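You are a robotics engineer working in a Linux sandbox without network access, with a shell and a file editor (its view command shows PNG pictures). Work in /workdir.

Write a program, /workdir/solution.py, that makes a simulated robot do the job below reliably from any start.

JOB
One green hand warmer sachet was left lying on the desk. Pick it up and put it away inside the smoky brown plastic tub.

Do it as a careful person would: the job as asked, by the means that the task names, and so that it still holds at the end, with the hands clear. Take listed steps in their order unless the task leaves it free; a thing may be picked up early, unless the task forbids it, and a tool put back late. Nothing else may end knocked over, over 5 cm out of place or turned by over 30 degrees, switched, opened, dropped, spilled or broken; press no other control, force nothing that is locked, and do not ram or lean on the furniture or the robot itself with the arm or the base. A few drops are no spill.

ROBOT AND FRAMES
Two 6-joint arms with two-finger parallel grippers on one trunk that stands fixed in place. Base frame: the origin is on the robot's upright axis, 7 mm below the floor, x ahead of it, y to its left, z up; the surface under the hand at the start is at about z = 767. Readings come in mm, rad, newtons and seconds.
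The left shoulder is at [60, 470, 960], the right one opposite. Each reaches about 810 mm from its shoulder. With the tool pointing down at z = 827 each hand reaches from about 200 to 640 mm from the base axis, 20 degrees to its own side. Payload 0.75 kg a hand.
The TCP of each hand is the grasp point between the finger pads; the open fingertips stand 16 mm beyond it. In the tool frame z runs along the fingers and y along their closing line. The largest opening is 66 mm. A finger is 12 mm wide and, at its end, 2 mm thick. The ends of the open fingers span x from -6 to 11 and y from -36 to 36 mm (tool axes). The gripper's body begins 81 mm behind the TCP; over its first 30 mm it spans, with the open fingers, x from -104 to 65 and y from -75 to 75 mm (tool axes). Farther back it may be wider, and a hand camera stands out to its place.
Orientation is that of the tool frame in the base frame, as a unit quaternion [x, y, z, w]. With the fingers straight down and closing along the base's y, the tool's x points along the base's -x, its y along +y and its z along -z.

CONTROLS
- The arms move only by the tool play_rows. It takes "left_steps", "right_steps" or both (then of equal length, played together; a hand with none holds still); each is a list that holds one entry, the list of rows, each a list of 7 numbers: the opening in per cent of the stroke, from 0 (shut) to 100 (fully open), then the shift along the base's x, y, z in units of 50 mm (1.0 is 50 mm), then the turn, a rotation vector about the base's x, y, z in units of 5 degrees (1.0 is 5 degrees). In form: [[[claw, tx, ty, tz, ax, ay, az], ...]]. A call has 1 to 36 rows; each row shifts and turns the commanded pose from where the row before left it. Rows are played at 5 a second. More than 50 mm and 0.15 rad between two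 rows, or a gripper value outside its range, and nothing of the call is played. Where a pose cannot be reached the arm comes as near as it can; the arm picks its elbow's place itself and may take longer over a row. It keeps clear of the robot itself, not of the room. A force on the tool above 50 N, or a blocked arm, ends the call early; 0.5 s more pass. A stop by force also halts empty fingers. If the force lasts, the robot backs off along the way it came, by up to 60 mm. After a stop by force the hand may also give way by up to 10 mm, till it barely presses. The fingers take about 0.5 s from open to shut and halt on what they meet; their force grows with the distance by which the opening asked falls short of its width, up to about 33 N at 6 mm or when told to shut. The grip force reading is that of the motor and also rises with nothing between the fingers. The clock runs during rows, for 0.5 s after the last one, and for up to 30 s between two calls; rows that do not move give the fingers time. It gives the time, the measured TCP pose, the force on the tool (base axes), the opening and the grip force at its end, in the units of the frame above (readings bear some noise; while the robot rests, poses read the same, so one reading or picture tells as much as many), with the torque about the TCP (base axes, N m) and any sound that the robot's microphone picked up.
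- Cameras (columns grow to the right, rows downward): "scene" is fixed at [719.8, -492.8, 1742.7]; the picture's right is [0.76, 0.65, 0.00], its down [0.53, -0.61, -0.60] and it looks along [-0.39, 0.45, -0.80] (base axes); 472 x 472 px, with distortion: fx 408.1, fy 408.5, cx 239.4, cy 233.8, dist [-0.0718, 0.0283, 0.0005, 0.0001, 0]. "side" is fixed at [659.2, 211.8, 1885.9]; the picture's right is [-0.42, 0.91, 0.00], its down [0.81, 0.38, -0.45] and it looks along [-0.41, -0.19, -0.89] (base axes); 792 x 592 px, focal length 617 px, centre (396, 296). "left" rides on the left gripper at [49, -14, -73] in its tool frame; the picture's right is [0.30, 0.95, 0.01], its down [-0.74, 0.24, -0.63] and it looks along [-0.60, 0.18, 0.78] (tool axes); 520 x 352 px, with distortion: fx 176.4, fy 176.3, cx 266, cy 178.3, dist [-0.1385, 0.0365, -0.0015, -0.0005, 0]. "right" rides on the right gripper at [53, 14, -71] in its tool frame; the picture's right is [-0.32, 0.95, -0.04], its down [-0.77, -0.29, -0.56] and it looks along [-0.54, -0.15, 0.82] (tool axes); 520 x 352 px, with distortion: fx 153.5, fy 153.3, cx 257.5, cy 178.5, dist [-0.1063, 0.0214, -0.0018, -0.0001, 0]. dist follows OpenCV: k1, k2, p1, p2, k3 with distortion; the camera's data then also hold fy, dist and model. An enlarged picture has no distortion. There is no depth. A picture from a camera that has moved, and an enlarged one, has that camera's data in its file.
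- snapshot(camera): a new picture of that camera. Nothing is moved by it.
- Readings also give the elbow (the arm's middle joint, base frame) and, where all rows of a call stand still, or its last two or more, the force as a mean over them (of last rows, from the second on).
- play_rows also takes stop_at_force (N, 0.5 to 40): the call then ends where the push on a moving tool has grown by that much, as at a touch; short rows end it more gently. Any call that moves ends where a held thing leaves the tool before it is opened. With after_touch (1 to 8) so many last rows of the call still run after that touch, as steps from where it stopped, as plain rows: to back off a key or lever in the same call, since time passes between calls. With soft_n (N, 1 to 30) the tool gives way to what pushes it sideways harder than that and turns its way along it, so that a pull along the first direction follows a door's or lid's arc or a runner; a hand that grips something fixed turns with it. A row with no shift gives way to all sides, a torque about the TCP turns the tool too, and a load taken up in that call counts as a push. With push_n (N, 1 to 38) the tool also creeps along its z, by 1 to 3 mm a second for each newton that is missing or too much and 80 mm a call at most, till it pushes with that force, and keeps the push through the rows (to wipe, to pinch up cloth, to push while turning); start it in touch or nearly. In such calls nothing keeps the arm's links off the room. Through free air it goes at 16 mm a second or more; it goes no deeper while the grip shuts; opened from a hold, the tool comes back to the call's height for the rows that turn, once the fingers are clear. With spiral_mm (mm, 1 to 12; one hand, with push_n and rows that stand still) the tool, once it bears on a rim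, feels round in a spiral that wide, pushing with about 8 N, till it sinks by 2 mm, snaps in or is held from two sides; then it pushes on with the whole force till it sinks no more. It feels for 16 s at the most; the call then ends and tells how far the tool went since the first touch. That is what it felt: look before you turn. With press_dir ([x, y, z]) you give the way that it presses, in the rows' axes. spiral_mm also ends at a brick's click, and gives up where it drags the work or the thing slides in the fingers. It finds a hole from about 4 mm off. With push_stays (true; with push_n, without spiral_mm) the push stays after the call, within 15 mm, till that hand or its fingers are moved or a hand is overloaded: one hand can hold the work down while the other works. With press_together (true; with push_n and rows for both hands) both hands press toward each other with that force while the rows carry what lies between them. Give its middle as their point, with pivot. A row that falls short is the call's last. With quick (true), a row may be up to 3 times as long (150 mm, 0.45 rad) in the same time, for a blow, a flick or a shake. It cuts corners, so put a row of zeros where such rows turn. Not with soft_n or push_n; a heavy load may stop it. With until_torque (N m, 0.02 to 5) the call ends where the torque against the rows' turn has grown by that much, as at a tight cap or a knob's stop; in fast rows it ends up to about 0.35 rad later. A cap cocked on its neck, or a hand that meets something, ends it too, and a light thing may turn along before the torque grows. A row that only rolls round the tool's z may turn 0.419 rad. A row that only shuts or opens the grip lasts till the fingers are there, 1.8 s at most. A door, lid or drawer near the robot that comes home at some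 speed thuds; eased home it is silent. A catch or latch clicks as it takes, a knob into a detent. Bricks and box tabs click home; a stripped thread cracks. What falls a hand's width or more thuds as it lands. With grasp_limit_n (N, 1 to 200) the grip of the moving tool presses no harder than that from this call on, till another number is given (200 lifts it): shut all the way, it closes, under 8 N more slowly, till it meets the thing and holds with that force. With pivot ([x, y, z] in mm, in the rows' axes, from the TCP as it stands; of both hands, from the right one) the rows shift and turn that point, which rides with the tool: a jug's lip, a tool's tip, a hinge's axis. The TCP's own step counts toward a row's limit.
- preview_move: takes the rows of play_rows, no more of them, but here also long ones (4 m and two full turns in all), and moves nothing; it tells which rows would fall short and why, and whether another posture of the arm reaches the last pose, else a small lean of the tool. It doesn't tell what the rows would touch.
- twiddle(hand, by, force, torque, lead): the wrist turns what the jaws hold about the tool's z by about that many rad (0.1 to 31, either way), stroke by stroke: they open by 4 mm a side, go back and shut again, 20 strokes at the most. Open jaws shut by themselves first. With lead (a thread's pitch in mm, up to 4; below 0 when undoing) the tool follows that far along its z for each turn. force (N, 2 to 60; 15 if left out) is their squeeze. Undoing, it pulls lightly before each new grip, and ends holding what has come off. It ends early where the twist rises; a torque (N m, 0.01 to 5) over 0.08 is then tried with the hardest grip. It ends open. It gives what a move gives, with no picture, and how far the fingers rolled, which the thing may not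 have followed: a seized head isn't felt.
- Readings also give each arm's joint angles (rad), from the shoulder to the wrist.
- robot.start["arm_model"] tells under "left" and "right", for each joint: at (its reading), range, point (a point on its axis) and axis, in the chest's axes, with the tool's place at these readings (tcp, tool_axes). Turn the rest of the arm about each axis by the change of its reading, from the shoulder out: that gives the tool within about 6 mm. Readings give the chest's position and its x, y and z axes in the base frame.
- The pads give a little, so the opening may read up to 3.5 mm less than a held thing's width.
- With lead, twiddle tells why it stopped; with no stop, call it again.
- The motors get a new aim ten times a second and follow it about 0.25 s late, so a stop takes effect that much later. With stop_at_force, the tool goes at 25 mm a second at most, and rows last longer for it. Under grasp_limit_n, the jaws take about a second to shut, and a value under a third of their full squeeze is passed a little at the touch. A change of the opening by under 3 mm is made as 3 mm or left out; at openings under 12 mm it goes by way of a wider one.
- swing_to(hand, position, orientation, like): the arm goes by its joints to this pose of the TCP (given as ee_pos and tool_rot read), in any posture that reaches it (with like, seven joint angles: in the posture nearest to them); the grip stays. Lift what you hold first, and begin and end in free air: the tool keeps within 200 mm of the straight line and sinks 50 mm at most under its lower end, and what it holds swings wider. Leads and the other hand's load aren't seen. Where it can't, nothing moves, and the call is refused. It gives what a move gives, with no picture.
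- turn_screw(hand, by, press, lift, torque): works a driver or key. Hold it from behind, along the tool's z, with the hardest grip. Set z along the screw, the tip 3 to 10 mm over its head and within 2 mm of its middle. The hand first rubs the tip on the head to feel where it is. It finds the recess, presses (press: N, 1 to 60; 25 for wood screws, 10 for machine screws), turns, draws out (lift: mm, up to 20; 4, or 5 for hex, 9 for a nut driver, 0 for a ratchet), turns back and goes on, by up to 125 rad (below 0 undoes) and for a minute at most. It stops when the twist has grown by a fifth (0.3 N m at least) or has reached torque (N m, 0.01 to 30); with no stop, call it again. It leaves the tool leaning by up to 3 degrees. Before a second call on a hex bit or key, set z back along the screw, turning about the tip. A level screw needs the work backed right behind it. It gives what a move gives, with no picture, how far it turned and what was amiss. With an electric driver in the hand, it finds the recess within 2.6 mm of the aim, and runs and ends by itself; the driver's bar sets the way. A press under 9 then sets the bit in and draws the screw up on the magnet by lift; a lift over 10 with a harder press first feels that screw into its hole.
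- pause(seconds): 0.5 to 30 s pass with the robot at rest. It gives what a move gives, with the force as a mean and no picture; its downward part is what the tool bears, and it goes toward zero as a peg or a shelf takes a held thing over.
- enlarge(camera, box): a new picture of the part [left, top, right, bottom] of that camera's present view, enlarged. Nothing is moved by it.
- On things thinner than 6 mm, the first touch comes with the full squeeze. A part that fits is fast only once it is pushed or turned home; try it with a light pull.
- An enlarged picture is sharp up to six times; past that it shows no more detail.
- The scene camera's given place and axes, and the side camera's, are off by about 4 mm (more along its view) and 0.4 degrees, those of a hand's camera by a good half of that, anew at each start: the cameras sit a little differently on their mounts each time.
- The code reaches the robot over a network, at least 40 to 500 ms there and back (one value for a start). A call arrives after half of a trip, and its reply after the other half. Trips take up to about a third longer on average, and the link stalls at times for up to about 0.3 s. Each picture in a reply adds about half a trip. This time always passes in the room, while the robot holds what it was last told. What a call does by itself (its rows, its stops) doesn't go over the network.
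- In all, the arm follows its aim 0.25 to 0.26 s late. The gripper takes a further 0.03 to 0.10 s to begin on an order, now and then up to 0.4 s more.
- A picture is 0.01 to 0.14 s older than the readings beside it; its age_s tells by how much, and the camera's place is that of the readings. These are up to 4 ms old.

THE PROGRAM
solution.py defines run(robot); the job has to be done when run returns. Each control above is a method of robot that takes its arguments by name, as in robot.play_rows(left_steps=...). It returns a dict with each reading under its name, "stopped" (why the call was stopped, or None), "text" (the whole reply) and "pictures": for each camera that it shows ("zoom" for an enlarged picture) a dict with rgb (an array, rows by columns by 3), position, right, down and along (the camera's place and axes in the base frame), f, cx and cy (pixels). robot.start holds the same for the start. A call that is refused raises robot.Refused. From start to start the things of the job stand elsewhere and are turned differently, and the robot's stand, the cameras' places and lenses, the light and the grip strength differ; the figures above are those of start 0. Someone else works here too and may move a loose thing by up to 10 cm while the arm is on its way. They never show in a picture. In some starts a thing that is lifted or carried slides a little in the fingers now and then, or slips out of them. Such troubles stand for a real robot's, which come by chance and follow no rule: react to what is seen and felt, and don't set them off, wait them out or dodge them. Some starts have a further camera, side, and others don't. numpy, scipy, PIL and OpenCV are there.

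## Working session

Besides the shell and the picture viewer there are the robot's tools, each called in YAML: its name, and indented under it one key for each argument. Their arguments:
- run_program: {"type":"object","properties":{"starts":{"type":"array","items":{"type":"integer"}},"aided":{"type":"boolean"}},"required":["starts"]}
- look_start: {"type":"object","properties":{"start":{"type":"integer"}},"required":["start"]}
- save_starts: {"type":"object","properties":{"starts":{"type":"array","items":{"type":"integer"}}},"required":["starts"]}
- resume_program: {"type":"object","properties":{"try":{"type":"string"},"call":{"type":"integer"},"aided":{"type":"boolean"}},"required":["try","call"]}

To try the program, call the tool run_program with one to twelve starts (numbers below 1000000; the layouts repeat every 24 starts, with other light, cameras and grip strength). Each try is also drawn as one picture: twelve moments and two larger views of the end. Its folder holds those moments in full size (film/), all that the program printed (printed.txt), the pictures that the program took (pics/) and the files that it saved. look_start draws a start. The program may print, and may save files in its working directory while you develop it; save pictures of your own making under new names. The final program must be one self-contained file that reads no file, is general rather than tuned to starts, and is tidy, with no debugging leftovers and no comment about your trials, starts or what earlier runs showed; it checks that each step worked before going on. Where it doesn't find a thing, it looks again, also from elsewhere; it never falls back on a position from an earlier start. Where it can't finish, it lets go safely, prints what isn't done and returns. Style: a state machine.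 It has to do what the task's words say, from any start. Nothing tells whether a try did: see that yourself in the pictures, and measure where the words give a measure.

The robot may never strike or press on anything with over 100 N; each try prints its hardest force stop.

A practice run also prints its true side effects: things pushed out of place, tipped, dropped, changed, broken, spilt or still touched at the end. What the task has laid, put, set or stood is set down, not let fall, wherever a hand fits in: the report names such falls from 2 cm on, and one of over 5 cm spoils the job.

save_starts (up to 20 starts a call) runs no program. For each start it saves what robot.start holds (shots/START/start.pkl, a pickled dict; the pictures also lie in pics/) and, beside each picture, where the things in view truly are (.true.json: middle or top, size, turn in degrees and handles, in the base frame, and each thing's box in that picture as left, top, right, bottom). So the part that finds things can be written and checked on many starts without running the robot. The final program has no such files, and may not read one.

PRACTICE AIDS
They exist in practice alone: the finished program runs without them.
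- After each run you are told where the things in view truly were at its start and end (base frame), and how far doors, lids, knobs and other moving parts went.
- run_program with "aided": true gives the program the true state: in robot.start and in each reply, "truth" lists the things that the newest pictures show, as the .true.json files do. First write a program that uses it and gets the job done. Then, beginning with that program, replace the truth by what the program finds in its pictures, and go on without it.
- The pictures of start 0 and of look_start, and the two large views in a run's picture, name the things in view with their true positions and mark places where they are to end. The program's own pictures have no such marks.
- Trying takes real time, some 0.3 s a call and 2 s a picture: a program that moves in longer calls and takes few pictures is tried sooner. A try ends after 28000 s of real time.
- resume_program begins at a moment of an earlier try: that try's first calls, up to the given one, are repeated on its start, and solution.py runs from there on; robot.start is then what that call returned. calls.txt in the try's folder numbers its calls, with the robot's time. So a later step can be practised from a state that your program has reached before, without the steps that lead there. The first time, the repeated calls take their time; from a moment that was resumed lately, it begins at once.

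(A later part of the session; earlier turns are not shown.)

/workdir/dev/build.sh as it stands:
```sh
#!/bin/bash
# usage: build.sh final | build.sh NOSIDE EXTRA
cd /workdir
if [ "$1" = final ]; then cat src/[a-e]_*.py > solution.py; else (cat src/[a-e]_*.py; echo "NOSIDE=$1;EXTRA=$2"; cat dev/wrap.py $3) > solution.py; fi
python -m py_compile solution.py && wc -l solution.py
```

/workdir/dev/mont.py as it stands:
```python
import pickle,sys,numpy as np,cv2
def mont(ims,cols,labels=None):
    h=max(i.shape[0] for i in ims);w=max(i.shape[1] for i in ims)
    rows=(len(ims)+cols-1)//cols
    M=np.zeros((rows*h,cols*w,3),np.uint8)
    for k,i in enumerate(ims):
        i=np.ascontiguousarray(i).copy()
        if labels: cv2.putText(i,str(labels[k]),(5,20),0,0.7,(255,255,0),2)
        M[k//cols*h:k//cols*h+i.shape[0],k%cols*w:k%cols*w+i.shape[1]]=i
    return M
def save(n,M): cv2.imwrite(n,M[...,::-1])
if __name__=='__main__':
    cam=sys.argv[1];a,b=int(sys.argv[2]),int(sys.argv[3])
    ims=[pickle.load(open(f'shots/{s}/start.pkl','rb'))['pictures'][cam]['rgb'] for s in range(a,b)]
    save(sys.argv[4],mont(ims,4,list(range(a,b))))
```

run_program:
  starts: [511,535,559,583,223,247]
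  aided: true

```text
start 511: the program ran to its end; ended at 97 s after 63 calls; force stops 0; side effects: none; picture: runs/065_start511/film.png
truly, at the start (base frame, mm): hand warmer sachet middle [542.0, -62.0, 762.0], turned -27.0 degrees; smoky brown tub middle [351.0, 49.0, 820.0], turned 135.0 degrees
truly, at the end (base frame, mm): hand warmer sachet middle [334.0, 66.0, 786.0]; smoky brown tub middle [346.0, 46.0, 820.0], turned 135.0 degrees
truly, parts that move: side unit top drawer slides from 0 (shut) to 360 (open) mm: 0 at the start, 0 to 0 on the way, 0 at the end; desk fan speed dial turns from 0 (shut) to 120 (open) degrees: 0 at the start, 0 to 0 on the way, 0 at the end; side unit middle drawer slides from 0 (shut) to 360 (open) mm: 58.6 at the start, 58.6 to 58.6 on the way, 58.6 at the end; desk fan vanes turns from 0 (shut) to 180 (open) degrees: 0 at the start, 0 to 0 on the way, 0 at the end
Done: the sachet lies in the tub.
sur cho R app ali tou pin lif car aim ent low 32 rel dra 0.00 0.00 ver

start 535: the program ran to its end; ended at 102 s after 64 calls; force stops 0; side effects: none; picture: runs/065_start535/film.png
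truly, at the start (base frame, mm): hand warmer sachet middle [542.0, -62.0, 762.0], turned -27.0 degrees; smoky brown tub middle [351.0, 49.0, 820.0], turned 135.0 degrees
truly, at the end (base frame, mm): hand warmer sachet middle [370.0, 29.0, 768.0]; smoky brown tub middle [351.0, 49.0, 820.0], turned 135.0 degrees
truly, parts that move: side unit top drawer slides from 0 (shut) to 360 (open) mm: 0 at the start, 0 to 0 on the way, 0 at the end; desk fan speed dial turns from 0 (shut) to 120 (open) degrees: 0 at the start, 0 to 0 on the way, 0 at the end; side unit middle drawer slides from 0 (shut) to 360 (open) mm: 58.6 at the start, 58.6 to 58.6 on the way, 58.6 at the end; desk fan vanes turns from 0 (shut) to 180 (open) degrees: 0 at the start, 0 to 0 on the way, 0 at the end
Done: the sachet lies in the tub.
sur cho R app ali cho R app ali tou pin lif car aim ent low 33 rel dra 0.00 0.00 ver

start 559: the program ran to its end; ended at 109 s after 71 calls; force stops 0; side effects: none; picture: runs/065_start559/film.png
truly, at the start (base frame, mm): hand warmer sachet middle [542.0, -62.0, 762.0], turned -27.0 degrees; smoky brown tub middle [351.0, 49.0, 820.0], turned 135.0 degrees
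truly, at the end (base frame, mm): hand warmer sachet middle [347.0, 56.0, 770.0]; smoky brown tub middle [351.0, 49.0, 820.0], turned 135.0 degrees
truly, parts that move: side unit top drawer slides from 0 (shut) to 360 (open) mm: 0 at the start, 0 to 0 on the way, 0 at the end; desk fan speed dial turns from 0 (shut) to 120 (open) degrees: 0 at the start, 0 to 0 on the way, 0 at the end; side unit middle drawer slides from 0 (shut) to 360 (open) mm: 58.6 at the start, 58.6 to 58.6 on the way, 58.6 at the end; desk fan vanes turns from 0 (shut) to 180 (open) degrees: 0 at the start, 0 to 0 on the way, 0 at the end
Done: the sachet lies in the tub.
sur cho R app ali tou ali tou pin lif car aim ent low 34 rel dra 0.01 0.00 ver

start 583: the program ran to its end; ended at 98 s after 69 calls; force stops 0; side effects: none; picture: runs/065_start583/film.png
truly, at the start (base frame, mm): hand warmer sachet middle [542.0, -62.0, 762.0], turned -27.0 degrees; smoky brown tub middle [351.0, 49.0, 820.0], turned 135.0 degrees
truly, at the end (base frame, mm): hand warmer sachet middle [358.0, 43.0, 769.0]; smoky brown tub middle [351.0, 49.0, 820.0], turned 135.0 degrees
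truly, parts that move: side unit top drawer slides from 0 (shut) to 360 (open) mm: 0 at the start, 0 to 0 on the way, 0 at the end; desk fan speed dial turns from 0 (shut) to 120 (open) degrees: 0 at the start, 0 to 0 on the way, 0 at the end; side unit middle drawer slides from 0 (shut) to 360 (open) mm: 58.6 at the start, 58.6 to 58.6 on the way, 58.6 at the end; desk fan vanes turns from 0 (shut) to 180 (open) degrees: 0 at the start, 0 to 0 on the way, 0 at the end
Done: the sachet lies in the tub.
sur cho R app ali cho R app ali tou pin lif car aim ent low 35 rel dra 0.00 0.00 ver

start 223: the program ran to its end; ended at 270 s after 136 calls; force stops 0; side effects: none; picture: runs/065_start223/film.png
truly, at the start (base frame, mm): hand warmer sachet middle [542.0, -62.0, 762.0], turned -27.0 degrees; smoky brown tub middle [351.0, 49.0, 820.0], turned 135.0 degrees
truly, at the end (base frame, mm): hand warmer sachet middle [357.0, 56.0, 778.0]; smoky brown tub middle [358.0, 62.0, 820.0], turned 134.0 degrees
truly, parts that move: side unit top drawer slides from 0 (shut) to 360 (open) mm: 0 at the start, 0 to 0 on the way, 0 at the end; desk fan speed dial turns from 0 (shut) to 120 (open) degrees: 0 at the start, 0 to 0 on the way, 0 at the end; side unit middle drawer slides from 0 (shut) to 360 (open) mm: 58.6 at the start, 58.6 to 58.6 on the way, 58.6 at the end; desk fan vanes turns from 0 (shut) to 180 (open) degrees: 0 at the start, 0 to 0 on the way, 0 at the end
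Done: the sachet lies in the tub.
sur cho R app ali tou pin lif car aim ent low 29 rel dra 0.28 ! rel dra 0.33 ! rel dra 0.30 ! rel dra 0.39 ! rel dra 0.40 ! rel dra 0.39 ! rel dra 0.23 ! rel dra 0.00 ver

start 247: the program ran to its end; ended at 82 s after 58 calls; force stops 0; side effects: none; picture: runs/065_start247/film.png
truly, at the start (base frame, mm): hand warmer sachet middle [542.0, -62.0, 762.0], turned -27.0 degrees; smoky brown tub middle [351.0, 49.0, 820.0], turned 135.0 degrees
truly, at the end (base frame, mm): hand warmer sachet middle [345.0, 65.0, 775.0]; smoky brown tub middle [351.0, 49.0, 820.0], turned 135.0 degrees
truly, parts that move: side unit top drawer slides from 0 (shut) to 360 (open) mm: 0 at the start, 0 to 0 on the way, 0 at the end; desk fan speed dial turns from 0 (shut) to 120 (open) degrees: 0 at the start, 0 to 0 on the way, 0 at the end; side unit middle drawer slides from 0 (shut) to 360 (open) mm: 58.6 at the start, 58.6 to 58.6 on the way, 58.6 at the end; desk fan vanes turns from 0 (shut) to 180 (open) degrees: 0 at the start, 0 to 0 on the way, 0 at the end
Done: the sachet lies in the tub.
sur cho R app ali tou pin lif car aim ent low 31 rel dra 0.00 0.00 ver
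```

```bash
cd /workdir && grep -n -A200 '^LOWER' runs/065_start223/log.txt | grep -v 'w [0-9][0-9]\?\.[0-9] .*XX' | awk '/DRAW_OUT/{p=1} /RELEASE/{p=0} p' | cut -c1-190 | sed -e 's/F \[[^]]*\]//' | head -50; ls runs/065_start223/pics | grep png | tr '\n' ' '
```

```text
60-DRAW_OUT
61-    45 r 74.0 [ 0.3  3.7 22. ] -> [339.8, 49.6, 809.1]  w 59.7 0.3  S [347.0, 69.0, 801.0] T [355.0, 61.0, 820.0]
62-    46 r 75.1 [ 1.6  2.9 11.6] -> [339.0, 50.8, 808.9]  w 59.7 0.9  S [347.0, 70.0, 801.0] T [355.0, 61.0, 820.0]
63-    48 r 76.8 [0. 0. 0.] -> [338.7, 51.1, 809.1]  w 30.0 1.0  S [346.0, 69.0, 799.0] T [355.0, 61.0, 820.0]
64-  shift 0.28
65-    50 r 78.4 [ 2.7  1.4 11.6] -> [340.6, 52.4, 817.2]  w 29.6 0.1  S [349.0, 70.0, 806.0] T [355.0, 61.0, 820.0]
66-    51 r 80.3 [0. 0. 0.] -> [341.0, 52.2, 817.3]  w 1.2 25.4  S [356.0, 62.0, 808.0] T [355.0, 61.0, 820.0]
67-  FAIL the sachet is caught on a finger
74-DRAW_OUT
75-    57 r 101.1 [0.3 0.3 3.5] -> [341.7, 53.2, 819.8]  w 60.5 0.4  S [354.0, 75.0, 812.0] T [355.0, 61.0, 820.0]
76-    59 r 104.0 [0. 0. 0.] -> [342.2, 53.0, 819.8]  w 27.7 0.2  S [352.0, 70.0, 808.0] T [355.0, 61.0, 820.0]
77-  shift 0.33
78-    61 r 106.0 [-0.8 -0.5  0.9] -> [341.6, 53.7, 822.0]  w 28.1 0.5  S [352.0, 71.0, 810.0] T [355.0, 61.0, 820.0]
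79-    62 r 112.4 [0. 0. 0.] -> [341.9, 54.1, 822.3]  w 2.7 3.8  S [357.0, 66.0, 812.0] T [355.0, 61.0, 820.0]
80-  FAIL the sachet is caught on a finger
87-DRAW_OUT
88-    68 r 124.4 [-1.  -0.7 -1.8] -> [341.8, 53.4, 823.0]  w 60.8 0.1  S [356.0, 74.0, 812.0] T [355.0, 61.0, 820.0]
89-    70 r 126.2 [0. 0. 0.] -> [342.6, 53.6, 824.3]  w 30.0 0.0  S [354.0, 71.0, 809.0] T [355.0, 61.0, 820.0]
90-  shift 0.30
91-    72 r 127.5 [-1.2 -1.1 -3.6] -> [342.3, 52.8, 822.7]  w 30.0 0.1  S [354.0, 70.0, 808.0] T [355.0, 61.0, 820.0]
92-    73 r 134.0 [0. 0. 0.] -> [341.5, 52.6, 821.3]  w 2.3 4.3  S [358.0, 64.0, 808.0] T [355.0, 61.0, 820.0]
93-  FAIL the sachet is caught on a finger
100-DRAW_OUT
101-    79 r 142.0 [0.7 0.1 0.8] -> [340.7, 52.4, 819.9]  w 60.1 0.7  S [358.0, 69.0, 809.0] T [355.0, 61.0, 820.0]
102-    81 r 148.0 [0. 0. 0.] -> [340.4, 52.0, 821.1]  w 30.4 0.5  S [356.0, 62.0, 801.0] T [355.0, 61.0, 820.0]
103-  shift 0.39
104-    83 r 149.3 [ 1.   0.5 -0.4] -> [341.3, 53.4, 821.0]  w 30.4 0.3  S [357.0, 63.0, 800.0] T [355.0, 61.0, 820.0]
105-    84 r 155.8 [0. 0. 0.] -> [341.5, 53.4, 821.1]  w 2.0 4.7  S [357.0, 65.0, 802.0] T [355.0, 61.0, 820.0]
106-  FAIL the sachet is caught on a finger
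113-DRAW_OUT
114-    90 r 180.6 [-0.2 -0.8 -0.4] -> [341.0, 51.9, 818.9]  w 60.5 0.1  S [360.0, 66.0, 802.0] T [355.0, 61.0, 820.0]
115-    92 r 183.1 [0. 0. 0.] -> [341.0, 51.8, 819.0]  w 28.1 0.1  S [359.0, 61.0, 797.0] T [355.0, 61.0, 820.0]
116-  shift 0.40
117-    94 r 184.9 [0.4 0.7 1.7] -> [341.5, 52.5, 822.9]  w 20.3 0.4  S [360.0, 61.0, 801.0] T [355.0, 61.0, 820.0]
118-    95 r 191.4 [0. 0. 0.] -> [341.6, 52.5, 823.0]  w 2.0 5.0  S [356.0, 65.0, 803.0] T [355.0, 61.0, 820.0]
119-  FAIL the sachet is caught on a finger
126-DRAW_OUT
127-    101 r 217.1 [-0.2 -0.  52.7] -> [342.8, 54.9, 867.9]  w 60.5 0.0  S [351.0, 64.0, 830.0] T [355.0, 61.0, 820.0]
128-    102 r 218.2 [-1.4 -2.4  7.8] -> [342.3, 54.6, 878.6]  w 60.5 0.5  S [352.0, 64.0, 842.0] T [355.0, 61.0, 820.0]
129-    104 r 220.7 [0. 0. 0.] -> [342.3, 54.1, 882.0]  w 28.1 0.1  S [351.0, 54.0, 840.0] T [355.0, 61.0, 820.0]
130-  shift 0.39
131-    106 r 223.4 [ -0.9  -1.6 -61.3] -> [341.8, 54.5, 844.2]  w 28.5 0.2  S [358.0, 57.0, 807.0] T [355.0, 61.0, 820.0]
132-    107 r 224.9 [ -0.4  -2.  -23.5] -> [341.0, 50.6, 821.1]  w 28.1 0.2  S [363.0, 57.0, 790.0] T [355.0, 61.0, 820.0]
133-    108 r 231.4 [0. 0. 0.] -> [341.9, 51.0, 819.8]  w 1.6 8.4  S [363.0, 63.0, 786.0] T [358.0, 62.0, 820.0]
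134-  FAIL the sachet is caught on a finger
141-DRAW_OUT
142-    114 r 238.6 [-0.   1.3 56.1] -> [340.6, 48.3, 850.2]  w 59.7 0.2  S [362.0, 59.0, 798.0] T [358.0, 62.0, 820.0]
143-    115 r 239.9 [ 0.8  4.2 25.5] -> [342.5, 53.3, 871.7]  w 59.7 0.1  S [365.0, 54.0, 810.0] T [358.0, 62.0, 820.0]
144-    117 r 241.3 [0. 0. 0.] -> [342.9, 54.8, 876.4]  w 29.6 0.0  S [360.0, 58.0, 811.0] T [358.0, 62.0, 820.0]
145-  shift 0.23
000_left.png 000_right.png 000_scene.png 000_side.png 001_scene.png 002_side.png 007_right.png 008_scene.png 009_side.png 011_right.png 012_scene.png 013_side.png 016_right.png 024_right.png 025_scene.png 026_side.png 030_right.png 031_right.png 032_scene.png 033_side.png 036_right.png 037_right.png 038_scene.png 039_side.png 041_right.png 042_scene.png 043_side.png 055_right.png 058_right.png 071_right.png 073_right.png 085_right.png 087_right.png 098_right.png 101_right.png 113_right.png 115_right.png 128_right.png 130_right.png 142_right.png 144_right.png 156_right.png 158_right.png 162_right.png 
```

```bash
cd /workdir && dev/build.sh final && cp solution.py dev/final_066.py && grep -n -i "truth\|open(\|pickle\|import " solution.py; python -m pyflakes solution.py 2>&1 | head
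```

```text
1018 solution.py
7:from collections import Counter, namedtuple
8:from enum import Enum
10:import cv2
11:import numpy as np
12:from scipy.spatial.transform import Rotation as Rot
python3.13: No module named pyflakes
```

run_program:
  starts: [600,601,602,603,604,605,606,607,608,609,610,611]

```text
start 600: the program ran to its end; ended at 62 s after 60 calls; force stops 0; side effects: none; picture: runs/066_start600/film.png
truly, at the start (base frame, mm): hand warmer sachet middle [446.0, -417.0, 771.0], turned 78.0 degrees; smoky brown tub middle [368.0, -215.0, 828.0], turned -160.0 degrees
truly, at the end (base frame, mm): hand warmer sachet middle [391.0, -202.0, 778.0]; smoky brown tub middle [368.0, -215.0, 828.0], turned -160.0 degrees
truly, parts that move: side unit top drawer slides from 0 (shut) to 360 (open) mm: 0 at the start, 0 to 0 on the way, 0 at the end; side unit middle drawer slides from 0 (shut) to 360 (open) mm: 27.5 at the start, 27.5 to 27.5 on the way, 27.5 at the end; desk fan vanes turns from 0 (shut) to 180 (open) degrees: 0 at the start, 0 to 0 on the way, 0 at the end; desk fan speed dial turns from 0 (shut) to 120 (open) degrees: 0 at the start, 0 to 0 on the way, 0 at the end; desk lamp switch slides from 0 (shut) to 2 (open) mm: -0 at the start, -0 to -0 on the way, -0 at the end
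Done: the sachet lies in the tub.

start 601: the program ran to its end; ended at 80 s after 58 calls; force stops 0; side effects: none; picture: runs/066_start601/film.png
truly, at the start (base frame, mm): hand warmer sachet middle [606.0, -99.0, 767.0], turned 31.0 degrees; smoky brown tub middle [495.0, 87.0, 824.0], turned 33.0 degrees
truly, at the end (base frame, mm): hand warmer sachet middle [476.0, 63.0, 776.0]; smoky brown tub middle [495.0, 87.0, 824.0], turned 33.0 degrees
truly, parts that move: side unit top drawer slides from 0 (shut) to 360 (open) mm: 64.1 at the start, 64.1 to 64.1 on the way, 64.1 at the end; ink pad lid turns from 0 (shut) to 115 (open) degrees: -0 at the start, -0 to -0 on the way, -0 at the end; side unit middle drawer slides from 0 (shut) to 360 (open) mm: 0 at the start, 0 to 0 on the way, 0 at the end; desk fan speed dial turns from 0 (shut) to 120 (open) degrees: 0 at the start, 0 to 0 on the way, 0 at the end
Done: the sachet lies in the tub.

start 602: the program ran to its end; ended at 135 s after 93 calls; force stops 0; side effects: none; picture: runs/066_start602/film.png
truly, at the start (base frame, mm): hand warmer sachet middle [637.0, -190.0, 758.0], turned -11.0 degrees; smoky brown tub middle [397.0, 112.0, 816.0], turned -138.0 degrees
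truly, at the end (base frame, mm): hand warmer sachet middle [403.0, 134.0, 773.0]; smoky brown tub middle [399.0, 113.0, 816.0], turned -138.0 degrees
truly, parts that move: side unit top drawer slides from 0 (shut) to 360 (open) mm: 0 at the start, 0 to 0 on the way, 0 at the end; desk fan speed dial turns from 0 (shut) to 120 (open) degrees: 0 at the start, 0 to 0 on the way, 0 at the end; desk fan vanes turns from 0 (shut) to 180 (open) degrees: 0 at the start, 0 to 0 on the way, 0 at the end; side unit middle drawer slides from 0 (shut) to 360 (open) mm: 36 at the start, 36 to 36 on the way, 36 at the end; desk lamp switch slides from 0 (shut) to 2 (open) mm: -0 at the start, -0 to -0 on the way, -0 at the end
Done: the sachet lies in the tub.

start 603: the program ran to its end; ended at 89 s after 68 calls; force stops 0; side effects: none; picture: runs/066_start603/film.png
truly, at the start (base frame, mm): hand warmer sachet middle [488.0, -124.0, 761.0], turned 141.0 degrees; smoky brown tub middle [353.0, 34.0, 819.0], turned 139.0 degrees
truly, at the end (base frame, mm): hand warmer sachet middle [335.0, 49.0, 770.0]; smoky brown tub middle [353.0, 34.0, 819.0], turned 139.0 degrees
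truly, parts that move: side unit top drawer slides from 0 (shut) to 360 (open) mm: 0 at the start, 0 to 0 on the way, 0 at the end; desk fan speed dial turns from 0 (shut) to 120 (open) degrees: 0 at the start, 0 to 0 on the way, 0 at the end; side unit middle drawer slides from 0 (shut) to 360 (open) mm: 0 at the start, 0 to 0 on the way, 0 at the end; desk fan vanes turns from 0 (shut) to 180 (open) degrees: 0 at the start, 0 to 0 on the way, 0 at the end
Done: the sachet lies in the tub.

start 604: the program ran to its end; ended at 71 s after 57 calls; force stops 0; side effects: none; picture: runs/066_start604/film.png
truly, at the start (base frame, mm): hand warmer sachet middle [603.0, -202.0, 760.0], turned 97.0 degrees; smoky brown tub middle [432.0, -48.0, 818.0], turned -36.0 degrees
truly, at the end (base frame, mm): hand warmer sachet middle [423.0, -42.0, 767.0]; smoky brown tub middle [432.0, -48.0, 818.0], turned -36.0 degrees
truly, parts that move: side unit top drawer slides from 0 (shut) to 360 (open) mm: 0 at the start, 0 to 0 on the way, 0 at the end; desk fan speed dial turns from 0 (shut) to 120 (open) degrees: 0 at the start, 0 to 0 on the way, 0 at the end; side unit middle drawer slides from 0 (shut) to 360 (open) mm: 0 at the start, 0 to 0 on the way, 0 at the end; desk fan vanes turns from 0 (shut) to 180 (open) degrees: 0 at the start, 0 to 0 on the way, 0 at the end
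Done: the sachet lies in the tub.

start 605: the program ran to its end; ended at 144 s after 92 calls; force stops 0; side effects: none; picture: runs/066_start605/film.png
truly, at the start (base frame, mm): hand warmer sachet middle [615.0, -165.0, 772.0], turned -166.0 degrees; smoky brown tub middle [418.0, -29.0, 830.0], turned -134.0 degrees
truly, at the end (base frame, mm): hand warmer sachet middle [418.0, -17.0, 780.0]; smoky brown tub middle [418.0, -29.0, 830.0], turned -134.0 degrees
truly, parts that move: side unit top drawer slides from 0 (shut) to 360 (open) mm: 0 at the start, 0 to 0 on the way, 0 at the end; desk fan speed dial turns from 0 (shut) to 120 (open) degrees: 0 at the start, 0 to 0 on the way, 0 at the end; desk fan vanes turns from 0 (shut) to 180 (open) degrees: 0 at the start, 0 to 0 on the way, 0 at the end; side unit middle drawer slides from 0 (shut) to 360 (open) mm: 0 at the start, 0 to 0 on the way, 0 at the end; desk lamp switch slides from 0 (shut) to 2 (open) mm: -0 at the start, -0 to -0 on the way, -0 at the end
Done: the sachet lies in the tub.

start 606: the program ran to its end; ended at 71 s after 56 calls; force stops 0; side effects: none; picture: runs/066_start606/film.png
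truly, at the start (base frame, mm): hand warmer sachet middle [580.0, -242.0, 771.0], turned 160.0 degrees; smoky brown tub middle [467.0, -32.0, 828.0], turned 36.0 degrees
truly, at the end (base frame, mm): hand warmer sachet middle [460.0, -41.0, 778.0]; smoky brown tub middle [467.0, -32.0, 828.0], turned 36.0 degrees
truly, parts that move: side unit top drawer slides from 0 (shut) to 360 (open) mm: 0 at the start, 0 to 0 on the way, 0 at the end; desk fan speed dial turns from 0 (shut) to 120 (open) degrees: 0 at the start, 0 to 0 on the way, 0 at the end; desk fan vanes turns from 0 (shut) to 180 (open) degrees: 0 at the start, 0 to 0 on the way, 0 at the end; side unit middle drawer slides from 0 (shut) to 360 (open) mm: 0 at the start, 0 to 0 on the way, 0 at the end; desk lamp switch slides from 0 (shut) to 2 (open) mm: -0 at the start, -0 to -0 on the way, -0 at the end
Done: the sachet lies in the tub.

start 607: the program ran to its end; ended at 74 s after 55 calls; force stops 0; side effects: none; picture: runs/066_start607/film.png
truly, at the start (base frame, mm): hand warmer sachet middle [542.0, -62.0, 762.0], turned -27.0 degrees; smoky brown tub middle [351.0, 49.0, 820.0], turned 135.0 degrees
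truly, at the end (base frame, mm): hand warmer sachet middle [345.0, 57.0, 771.0]; smoky brown tub middle [351.0, 49.0, 820.0], turned 135.0 degrees
truly, parts that move: side unit top drawer slides from 0 (shut) to 360 (open) mm: 0 at the start, 0 to 0 on the way, 0 at the end; desk fan speed dial turns from 0 (shut) to 120 (open) degrees: 0 at the start, 0 to 0 on the way, 0 at the end; side unit middle drawer slides from 0 (shut) to 360 (open) mm: 58.6 at the start, 58.6 to 58.6 on the way, 58.6 at the end; desk fan vanes turns from 0 (shut) to 180 (open) degrees: 0 at the start, 0 to 0 on the way, 0 at the end
Done: the sachet lies in the tub.

start 608: the program ran to its end; ended at 103 s after 68 calls; force stops 0; side effects: none; picture: runs/066_start608/film.png
truly, at the start (base frame, mm): hand warmer sachet middle [569.0, -98.0, 757.0], turned 134.0 degrees; smoky brown tub middle [445.0, 32.0, 815.0], turned 29.0 degrees
truly, at the end (base frame, mm): hand warmer sachet middle [462.0, 41.0, 787.0]; smoky brown tub middle [445.0, 32.0, 815.0], turned 29.0 degrees
truly, parts that move: side unit top drawer slides from 0 (shut) to 360 (open) mm: 0 at the start, 0 to 0 on the way, 0 at the end; desk fan speed dial turns from 0 (shut) to 120 (open) degrees: 0 at the start, 0 to 0 on the way, 0 at the end; side unit middle drawer slides from 0 (shut) to 360 (open) mm: 0 at the start, 0 to 0 on the way, 0 at the end; desk fan vanes turns from 0 (shut) to 180 (open) degrees: 0 at the start, 0 to 0 on the way, 0 at the end; desk lamp switch slides from 0 (shut) to 2 (open) mm: -0 at the start, -0 to -0 on the way, -0 at the end
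Done: the sachet lies in the tub.

start 609: the program ran to its end; ended at 65 s after 56 calls; force stops 0; side effects: none; picture: runs/066_start609/film.png
truly, at the start (base frame, mm): hand warmer sachet middle [579.0, -36.0, 761.0], turned -98.0 degrees; smoky brown tub middle [401.0, 149.0, 819.0], turned -141.0 degrees
truly, at the end (base frame, mm): hand warmer sachet middle [402.0, 155.0, 767.0]; smoky brown tub middle [401.0, 149.0, 819.0], turned -141.0 degrees
truly, parts that move: side unit top drawer slides from 0 (shut) to 360 (open) mm: 44 at the start, 44 to 44 on the way, 44 at the end; ink pad lid turns from 0 (shut) to 115 (open) degrees: -0 at the start, -0 to -0 on the way, -0 at the end; desk fan speed dial turns from 0 (shut) to 120 (open) degrees: 0 at the start, 0 to 0 on the way, 0 at the end; side unit middle drawer slides from 0 (shut) to 360 (open) mm: 29.8 at the start, 29.8 to 29.8 on the way, 29.8 at the end; desk fan vanes turns from 0 (shut) to 180 (open) degrees: 0 at the start, 0 to 0 on the way, 0 at the end; desk lamp switch slides from 0 (shut) to 2 (open) mm: -0 at the start, -0 to -0 on the way, -0 at the end
Done: the sachet lies in the tub.

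start 610: the program ran to its end; ended at 78 s after 57 calls; force stops 0; side effects: hand warmer sachet was let fall 2 cm into its place; picture: runs/066_start610/film.png
truly, at the start (base frame, mm): hand warmer sachet middle [520.0, -122.0, 758.0], turned -169.0 degrees; smoky brown tub middle [446.0, 72.0, 816.0], turned -139.0 degrees
truly, at the end (base frame, mm): hand warmer sachet middle [465.0, 96.0, 764.0]; smoky brown tub middle [446.0, 72.0, 816.0], turned -139.0 degrees
truly, parts that move: side unit top drawer slides from 0 (shut) to 360 (open) mm: 0 at the start, 0 to 0 on the way, 0 at the end; side unit middle drawer slides from 0 (shut) to 360 (open) mm: 0 at the start, 0 to 0 on the way, 0 at the end; desk lamp switch slides from 0 (shut) to 2 (open) mm: -0 at the start, -0 to -0 on the way, -0 at the end
Done: the sachet lies in the tub.

start 611: the program ran to its end; ended at 72 s after 60 calls; force stops 0; side effects: none; picture: runs/066_start611/film.png
truly, at the start (base frame, mm): hand warmer sachet middle [496.0, -67.0, 767.0], turned -53.0 degrees; smoky brown tub middle [415.0, 89.0, 825.0], turned 32.0 degrees
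truly, at the end (base frame, mm): hand warmer sachet middle [444.0, 102.0, 773.0]; smoky brown tub middle [415.0, 89.0, 825.0], turned 32.0 degrees
truly, parts that move: side unit top drawer slides from 0 (shut) to 360 (open) mm: 0 at the start, 0 to 0 on the way, 0 at the end; side unit middle drawer slides from 0 (shut) to 360 (open) mm: 0 at the start, 0 to 0 on the way, 0 at the end; desk lamp switch slides from 0 (shut) to 2 (open) mm: -0 at the start, -0 to -0 on the way, -0 at the end
Done: the sachet lies in the tub.
```

run_program:
  starts: [612,613,614,615,616,617,618,619,620,621,622,623]

```text
start 612: the program ran to its end; ended at 101 s after 78 calls; force stops 0; side effects: none; picture: runs/067_start612/film.png
truly, at the start (base frame, mm): hand warmer sachet middle [401.0, -529.0, 759.0], turned 140.0 degrees; smoky brown tub middle [337.0, -221.0, 817.0], turned 23.0 degrees
truly, at the end (base frame, mm): hand warmer sachet middle [352.0, -228.0, 766.0]; smoky brown tub middle [338.0, -224.0, 817.0], turned 24.0 degrees
truly, parts that move: side unit top drawer slides from 0 (shut) to 360 (open) mm: 43.3 at the start, 43.3 to 43.3 on the way, 43.3 at the end; desk fan speed dial turns from 0 (shut) to 120 (open) degrees: 0 at the start, 0 to 0 on the way, 0 at the end; desk fan vanes turns from 0 (shut) to 180 (open) degrees: 0 at the start, 0 to 0 on the way, 0 at the end; kitchen scale tare button slides from 0 (shut) to 2 (open) mm: -0 at the start, -0 to -0 on the way, -0 at the end; desk lamp switch slides from 0 (shut) to 2 (open) mm: -0 at the start, -0 to -0 on the way, -0 at the end
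Done: the sachet lies in the tub.

start 613: the program ran to its end; ended at 140 s after 104 calls; force stops 0; side effects: none; picture: runs/067_start613/film.png
truly, at the start (base frame, mm): hand warmer sachet middle [551.0, -186.0, 755.0], turned -103.0 degrees; smoky brown tub middle [386.0, 12.0, 813.0], turned 136.0 degrees
truly, at the end (base frame, mm): hand warmer sachet middle [378.0, 19.0, 764.0]; smoky brown tub middle [386.0, 12.0, 813.0], turned 136.0 degrees
truly, parts that move: side unit top drawer slides from 0 (shut) to 360 (open) mm: 0 at the start, 0 to 0 on the way, 0 at the end; desk fan speed dial turns from 0 (shut) to 120 (open) degrees: 0 at the start, 0 to 0 on the way, 0 at the end; side unit middle drawer slides from 0 (shut) to 360 (open) mm: 0 at the start, 0 to 0 on the way, 0 at the end; kitchen scale tare button slides from 0 (shut) to 2 (open) mm: -0 at the start, -0 to -0 on the way, -0 at the end; desk fan vanes turns from 0 (shut) to 180 (open) degrees: 0 at the start, 0 to 0 on the way, 0 at the end
Done: the sachet lies in the tub.

start 614: the program ran to its end; ended at 113 s after 70 calls; force stops 0; side effects: hand warmer sachet was let fall 2 cm into its place; picture: runs/067_start614/film.png
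truly, at the start (base frame, mm): hand warmer sachet middle [610.0, -140.0, 767.0], turned -171.0 degrees; smoky brown tub middle [517.0, 51.0, 825.0], turned -141.0 degrees
truly, at the end (base frame, mm): hand warmer sachet middle [495.0, 33.0, 774.0]; smoky brown tub middle [518.0, 50.0, 825.0], turned -141.0 degrees
truly, parts that move: side unit top drawer slides from 0 (shut) to 360 (open) mm: 0 at the start, 0 to 0 on the way, 0 at the end; side unit middle drawer slides from 0 (shut) to 360 (open) mm: 0 at the start, 0 to 0 on the way, 0 at the end; desk fan speed dial turns from 0 (shut) to 120 (open) degrees: 0 at the start, 0 to 0 on the way, 0 at the end; desk fan vanes turns from 0 (shut) to 180 (open) degrees: 0 at the start, 0 to 0 on the way, 0 at the end
Done: the sachet lies in the tub.

start 615: the program ran to its end; ended at 317 s after 153 calls; force stops 0; side effects: warmer on the floor; picture: runs/067_start615/film.png
truly, at the start (base frame, mm): hand warmer sachet middle [559.0, -177.0, 773.0], turned 160.0 degrees; smoky brown tub middle [424.0, -4.0, 830.0], turned 140.0 degrees
truly, at the end (base frame, mm): hand warmer sachet middle [137.0, -334.0, 16.0]; smoky brown tub middle [424.0, -4.0, 830.0], turned 140.0 degrees
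truly, parts that move: side unit top drawer slides from 0 (shut) to 360 (open) mm: 0 at the start, 0 to 0 on the way, 0 at the end; kitchen scale tare button slides from 0 (shut) to 2 (open) mm: -0 at the start, -0 to -0 on the way, -0 at the end; desk fan speed dial turns from 0 (shut) to 120 (open) degrees: 0 at the start, 0 to 0 on the way, 0 at the end; side unit middle drawer slides from 0 (shut) to 360 (open) mm: 54.7 at the start, 54.7 to 54.7 on the way, 54.7 at the end
Not done: the sachet is not known to be in the tub; the sachet or the tub did not stay in place.

start 616: the program ran to its end; ended at 157 s after 109 calls; force stops 0; side effects: none; picture: runs/067_start616/film.png
truly, at the start (base frame, mm): hand warmer sachet middle [648.0, -113.0, 754.0], turned 29.0 degrees; smoky brown tub middle [471.0, 46.0, 812.0], turned 57.0 degrees; lid middle [757.0, 183.0, 961.0], turned -98.0 degrees
truly, at the end (base frame, mm): hand warmer sachet middle [477.0, 66.0, 765.0]; smoky brown tub middle [471.0, 46.0, 812.0], turned 57.0 degrees
truly, parts that move: side unit top drawer slides from 0 (shut) to 360 (open) mm: 0 at the start, 0 to 0 on the way, 0 at the end; desk fan speed dial turns from 0 (shut) to 120 (open) degrees: 0 at the start, 0 to 0 on the way, 0 at the end; desk fan vanes turns from 0 (shut) to 180 (open) degrees: 0 at the start, 0 to 0 on the way, 0 at the end; side unit middle drawer slides from 0 (shut) to 360 (open) mm: 0 at the start, 0 to 0 on the way, 0 at the end; desk lamp switch slides from 0 (shut) to 2 (open) mm: -0 at the start, -0 to -0 on the way, -0 at the end
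Done: the sachet lies in the tub.

start 617: the program ran to its end; ended at 71 s after 43 calls; force stops 0; side effects: none; picture: runs/067_start617/film.png
truly, at the start (base frame, mm): hand warmer sachet middle [517.0, -37.0, 758.0], turned -50.0 degrees; smoky brown tub middle [384.0, 66.0, 816.0], turned 40.0 degrees; lid middle [756.0, 187.0, 965.0], turned -119.0 degrees
truly, at the end (base frame, mm): hand warmer sachet middle [390.0, 72.0, 764.0]; smoky brown tub middle [384.0, 66.0, 816.0], turned 40.0 degrees
truly, parts that move: side unit top drawer slides from 0 (shut) to 360 (open) mm: 0 at the start, 0 to 0 on the way, 0 at the end; side unit middle drawer slides from 0 (shut) to 360 (open) mm: 0 at the start, 0 to 0 on the way, 0 at the end; desk fan speed dial turns from 0 (shut) to 120 (open) degrees: 0 at the start, 0 to 0 on the way, 0 at the end
Done: the sachet lies in the tub.

start 618: the program ran to its end; ended at 125 s after 79 calls; force stops 0; side effects: none; picture: runs/067_start618/film.png
truly, at the start (base frame, mm): hand warmer sachet middle [489.0, -120.0, 755.0], turned -37.0 degrees; smoky brown tub middle [406.0, 70.0, 813.0], turned -121.0 degrees
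truly, at the end (base frame, mm): hand warmer sachet middle [414.0, 106.0, 761.0]; smoky brown tub middle [401.0, 74.0, 813.0], turned -120.0 degrees
truly, parts that move: side unit top drawer slides from 0 (shut) to 360 (open) mm: 55 at the start, 55 to 55 on the way, 55 at the end; desk fan speed dial turns from 0 (shut) to 120 (open) degrees: 0 at the start, 0 to 0 on the way, 0 at the end; side unit middle drawer slides from 0 (shut) to 360 (open) mm: 61.4 at the start, 61.4 to 61.4 on the way, 61.4 at the end
Done: the sachet lies in the tub.

start 619: the program ran to its end; ended at 96 s after 67 calls; force stops 0; side effects: none; picture: runs/067_start619/film.png
truly, at the start (base frame, mm): hand warmer sachet middle [579.0, -207.0, 762.0], turned -87.0 degrees; smoky brown tub middle [443.0, 48.0, 820.0], turned -139.0 degrees
truly, at the end (base frame, mm): hand warmer sachet middle [460.0, 70.0, 769.0]; smoky brown tub middle [443.0, 48.0, 820.0], turned -139.0 degrees
truly, parts that move: side unit top drawer slides from 0 (shut) to 360 (open) mm: 0 at the start, 0 to 0 on the way, 0 at the end; side unit middle drawer slides from 0 (shut) to 360 (open) mm: 0 at the start, 0 to 0 on the way, 0 at the end; desk fan speed dial turns from 0 (shut) to 120 (open) degrees: 0 at the start, 0 to 0 on the way, 0 at the end; desk lamp switch slides from 0 (shut) to 2 (open) mm: -0 at the start, -0 to -0 on the way, -0 at the end
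Done: the sachet lies in the tub.

start 620: the program ran to its end; ended at 78 s after 68 calls; force stops 0; side effects: none; picture: runs/067_start620/film.png
truly, at the start (base frame, mm): hand warmer sachet middle [524.0, -55.0, 769.0], turned -59.0 degrees; smoky brown tub middle [397.0, 122.0, 826.0], turned -135.0 degrees
truly, at the end (base frame, mm): hand warmer sachet middle [449.0, 174.0, 786.0]; smoky brown tub middle [397.0, 122.0, 826.0], turned -135.0 degrees
truly, parts that move: side unit top drawer slides from 0 (shut) to 360 (open) mm: 0 at the start, 0 to 0 on the way, 0 at the end; side unit middle drawer slides from 0 (shut) to 360 (open) mm: 32.2 at the start, 32.2 to 32.2 on the way, 32.2 at the end; desk fan speed dial turns from 0 (shut) to 120 (open) degrees: 0 at the start, 0 to 0 on the way, 0 at the end
Done: the sachet lies in the tub.

start 621: the program ran to its end; ended at 76 s after 61 calls; force stops 0; side effects: none; picture: runs/067_start621/film.png
truly, at the start (base frame, mm): hand warmer sachet middle [609.0, -107.0, 773.0], turned 59.0 degrees; smoky brown tub middle [355.0, 100.0, 830.0], turned 42.0 degrees
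truly, at the end (base frame, mm): hand warmer sachet middle [390.0, 117.0, 779.0]; smoky brown tub middle [355.0, 100.0, 830.0], turned 42.0 degrees; desk lamp middle [605.0, 392.0, 997.0], turned -38.0 degrees
truly, parts that move: side unit top drawer slides from 0 (shut) to 360 (open) mm: 0 at the start, 0 to 0 on the way, 0 at the end; desk fan speed dial turns from 0 (shut) to 120 (open) degrees: 0 at the start, 0 to 0 on the way, 0 at the end; side unit middle drawer slides from 0 (shut) to 360 (open) mm: 0 at the start, 0 to 0 on the way, 0 at the end; desk fan vanes turns from 0 (shut) to 180 (open) degrees: 0 at the start, 0 to 0 on the way, 0 at the end; desk lamp switch slides from 0 (shut) to 2 (open) mm: -0 at the start, -0 to -0 on the way, -0 at the end
Done: the sachet lies in the tub.

start 622: the program ran to its end; ended at 158 s after 104 calls; force stops 0; side effects: none; picture: runs/067_start622/film.png
truly, at the start (base frame, mm): hand warmer sachet middle [634.0, -131.0, 772.0], turned -23.0 degrees; smoky brown tub middle [478.0, 21.0, 830.0], turned 125.0 degrees
truly, at the end (base frame, mm): hand warmer sachet middle [486.0, 14.0, 789.0]; smoky brown tub middle [477.0, 21.0, 830.0], turned 125.0 degrees
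truly, parts that move: side unit top drawer slides from 0 (shut) to 360 (open) mm: 0 at the start, 0 to 0 on the way, 0 at the end; desk fan speed dial turns from 0 (shut) to 120 (open) degrees: 0 at the start, 0 to 0 on the way, 0 at the end; side unit middle drawer slides from 0 (shut) to 360 (open) mm: 0 at the start, 0 to 0 on the way, 0 at the end; desk fan vanes turns from 0 (shut) to 180 (open) degrees: 0 at the start, 0 to 0 on the way, 0 at the end
Done: the sachet lies in the tub.

start 623: the program ran to its end; ended at 85 s after 70 calls; force stops 0; side effects: none; picture: runs/067_start623/film.png
truly, at the start (base frame, mm): hand warmer sachet middle [599.0, -51.0, 763.0], turned 132.0 degrees; smoky brown tub middle [401.0, 91.0, 821.0], turned 51.0 degrees; lid middle [723.0, 208.0, 970.0], turned -61.0 degrees; desk lamp middle [643.0, 354.0, 988.0], turned -42.0 degrees; water bottle middle [723.0, 208.0, 866.0], turned -61.0 degrees; mug middle [677.0, 87.0, 807.0], turned -76.0 degrees
truly, at the end (base frame, mm): hand warmer sachet middle [445.0, 121.0, 791.0]; smoky brown tub middle [401.0, 91.0, 821.0], turned 51.0 degrees
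truly, parts that move: side unit top drawer slides from 0 (shut) to 360 (open) mm: 0 at the start, 0 to 0 on the way, 0 at the end; desk fan speed dial turns from 0 (shut) to 120 (open) degrees: 0 at the start, 0 to 0 on the way, 0 at the end; side unit middle drawer slides from 0 (shut) to 360 (open) mm: 0 at the start, 0 to 0 on the way, 0 at the end; desk fan vanes turns from 0 (shut) to 180 (open) degrees: 0 at the start, 0 to 0 on the way, 0 at the end; desk lamp switch slides from 0 (shut) to 2 (open) mm: -0 at the start, -0 to -0 on the way, -0 at the end
Done: the sachet lies in the tub.
```

View /workdir/runs/067_start615/film.png

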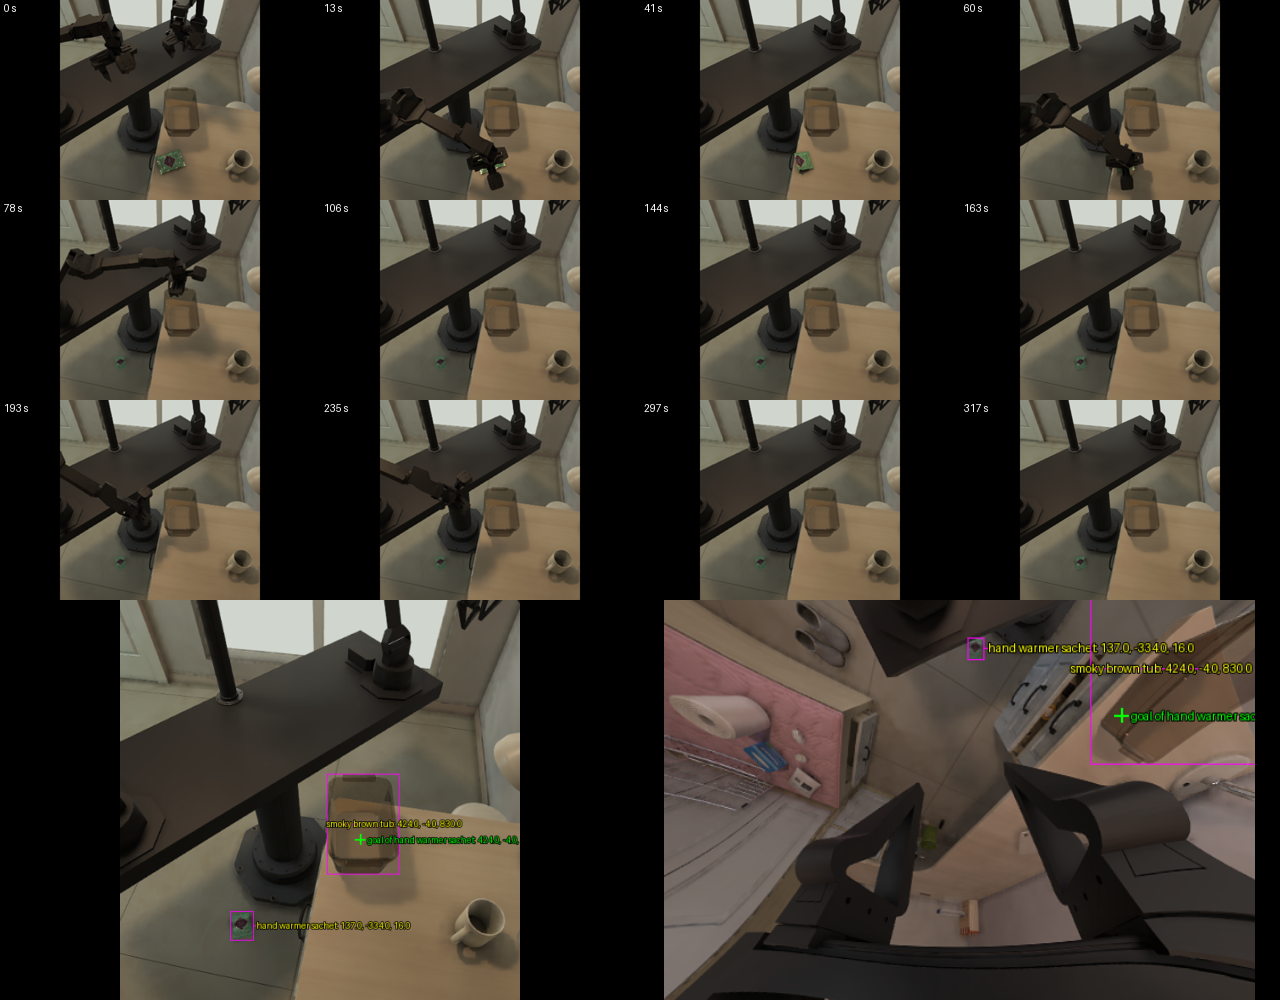

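```bash
cd /workdir && cat > dev/dec.py <<'E'
import sys,glob,re
for d in sorted(sum((glob.glob(g) for g in sys.argv[1:]),[])):
    s='';n=0
    for l in open(d+'/calls.txt'):
        if 'play_rows' in l: n+=1
        elif 'swing' in l: s+='W'
        elif 'snapshot' in l:
            s+=(str(n) if n else '')+'.';n=0
    print(d[-3:],s+str(n))
E
python dev/dec.py 'runs/066_*' 'runs/067_*'; head -5 runs/067_start615/calls.txt | cut -c1-200; ls runs/067_start615/pics | grep png | tr '\n' ' '; echo;  ls runs/067_start617/pics | grep png | tr '\n' ' '
```

```text
600 ..2...1...1...3.5...1....1....1...8.1.1.1.2.1
601 ..3...1...3.4...2....1....1...7.1.2.1.2.2
602 ..2...1...4...1...4.4.1.3..1...1...3.5...2....1....1...7.1.2.1.2.1
603 ..2...1...4...1...3.4...2....2....1...8.1.1.1.2.1
604 ..2...1...3.4...2....1....1...8.1.2.1.2.1
605 ..2...1...4...1...3.4.1.3..2...1...3.4...2....1....1...8.1.1.1.2.1
606 ..2...1...3.4...1....1....1...8.1.2.1.2.1
607 ..2...1...2.4...1....2....1...8.1.1.1.2.1
608 ..2...1...4...1...3.5...1....2....1...8.1.1.1.2.1
609 ..2...1...2.5...2....1....1...8.1.1.1.2.1
610 ..2...1...3.4...2....1....1...8.1.2.1.2.1
611 ..2...1...1...3.4...2....1....1...7.1.2.1.2.1
612 ..2...1...3.4.1.3..1...1...2.4...1....1....1...8.1.1.1.2.1
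613 ..2...4...1...4...1...4.4.1.3..1...1...1...3.4...2....1....1...8.1.1.1.2.2
614 ..3...1...4...1...4.4...1....2....1...7.1.2.1.2.2
615 ..2...1...3.4.1.3..1...1...3.5.1..2.1.3..1.4..1.4..1.4..1.4..1.4..1.4..1.4..1.4..1.4..1.4..1.4..1.5
616 ..2...1...2.4...2.1.3..1...1...3.4.1.3..1...1...2.4....2....1....1...8.1.2.1.2.1
617 ..2...1...3.4.1..1....2.1.5..1.1
618 ..2...1...3.4.1.3..1...1...2.4...2....1....1...8.1.1.1.2.1
619 ..2...1...4...1...3.4...2....1....1...8.1.1.1.2.1
620 ..2...1...4...1...3.4...2....1....1...8.1.2.1.2.1
621 ..2...1...1...3.5...2....1....1...8.1.1.1.2.1
622 ..2...1...2.4.1.3..1...1...4.4...1....2....1...8.1.8.1.8.1.2.1.2.2
623 ..2...4...4...1...3.4...2....1....1...8.1.1.1.2.1
1 0.1 s snapshot
2 0.4 s snapshot
3 7.8 s play_rows
4 12.8 s play_rows
5 13.0 s snapshot
000_left.png 000_right.png 000_scene.png 000_side.png 001_scene.png 002_side.png 007_right.png 008_scene.png 009_side.png 011_right.png 012_scene.png 013_side.png 018_right.png 024_right.png 026_right.png 032_scene.png 033_side.png 036_right.png 037_scene.png 038_side.png 040_right.png 041_scene.png 042_side.png 047_right.png 054_right.png 057_scene.png 058_side.png 062_right.png 064_right.png 069_scene.png 070_side.png 073_right.png 079_scene.png 080_side.png 083_right.png 089_scene.png 090_side.png 093_right.png 099_scene.png 100_side.png 103_right.png 109_scene.png 110_side.png 113_right.png 119_scene.png 120_side.png 123_right.png 128_scene.png 129_side.png 131_right.png 137_scene.png 138_side.png 140_right.png 146_scene.png 147_side.png 149_right.png 155_scene.png 156_side.png 158_right.png 164_scene.png 165_side.png 167_right.png 173_scene.png 174_side.png 176_right.png 
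000_left.png 000_right.png 000_scene.png 000_side.png 001_scene.png 002_side.png 006_right.png 007_scene.png 008_side.png 010_right.png 011_scene.png 012_side.png 017_right.png 023_right.png 025_scene.png 026_side.png 028_right.png 029_right.png 030_scene.png 031_side.png 034_right.png 037_right.png 045_scene.png 046_side.png 049_right.png 
```

```bash
cd /workdir && python - <<'E'
import sys;sys.path.insert(0,'dev')
from mont import *
import cv2
from PIL import Image
import numpy as np
d='runs/067_start615/pics/'
N=['007_right','018_right','024_right','033_side','036_right','047_right','054_right','057_scene','058_side','062_right']
ims=[cv2.resize(np.array(Image.open(d+n+'.png').convert('RGB')),(520,352)) for n in N]
d='runs/067_start617/pics/'
M=['017_right','023_right','028_right','034_right','037_right']
ims+=[cv2.resize(np.array(Image.open(d+n+'.png').convert('RGB')),(520,352)) for n in M]
save('dev/m.png',mont(ims,3,N+['617 '+m for m in M]))
E
sed -n 10,60p runs/067_start615/calls.txt | tr '\n' ';'; ls runs/067_start615/film
```

```text
10 16.4 s snapshot;11 16.6 s snapshot;12 18.4 s play_rows;13 20.2 s play_rows;14 21.9 s play_rows;15 22.0 s snapshot;16 24.7 s play_rows;17 26.0 s play_rows;18 29.6 s play_rows;19 30.9 s play_rows;20 31.0 s snapshot;21 33.2 s play_rows;22 33.3 s snapshot;23 35.3 s play_rows;24 36.8 s play_rows;25 40.9 s play_rows;26 41.0 s snapshot;27 41.3 s snapshot;28 50.2 s play_rows;29 50.4 s snapshot;30 50.6 s snapshot;31 50.9 s snapshot;32 53.4 s play_rows;33 53.6 s snapshot;34 53.9 s snapshot;35 54.1 s snapshot;36 56.0 s play_rows;37 58.1 s play_rows;38 59.8 s play_rows;39 60.0 s snapshot;40 62.1 s play_rows;41 63.6 s play_rows;42 66.0 s play_rows;43 68.9 s play_rows;44 70.0 s play_rows;45 70.2 s snapshot;46 72.3 s play_rows;47 72.5 s snapshot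;48 72.8 s snapshot;49 75.9 s play_rows;50 77.6 s play_rows;51 77.8 s snapshot;52 79.7 s play_rows;53 79.9 s snapshot;54 81.8 s play_rows;55 83.3 s play_rows;56 88.0 s play_rows;57 88.2 s snapshot;58 88.4 s snapshot;59 96.8 s play_rows;60 96.9 s snapshot;00_0s.png
01_13s.png
02_41s.png
03_60s.png
04_78s.png
05_106s.png
06_144s.png
07_163s.png
08_193s.png
09_235s.png
10_297s.png
11_317s.png
```

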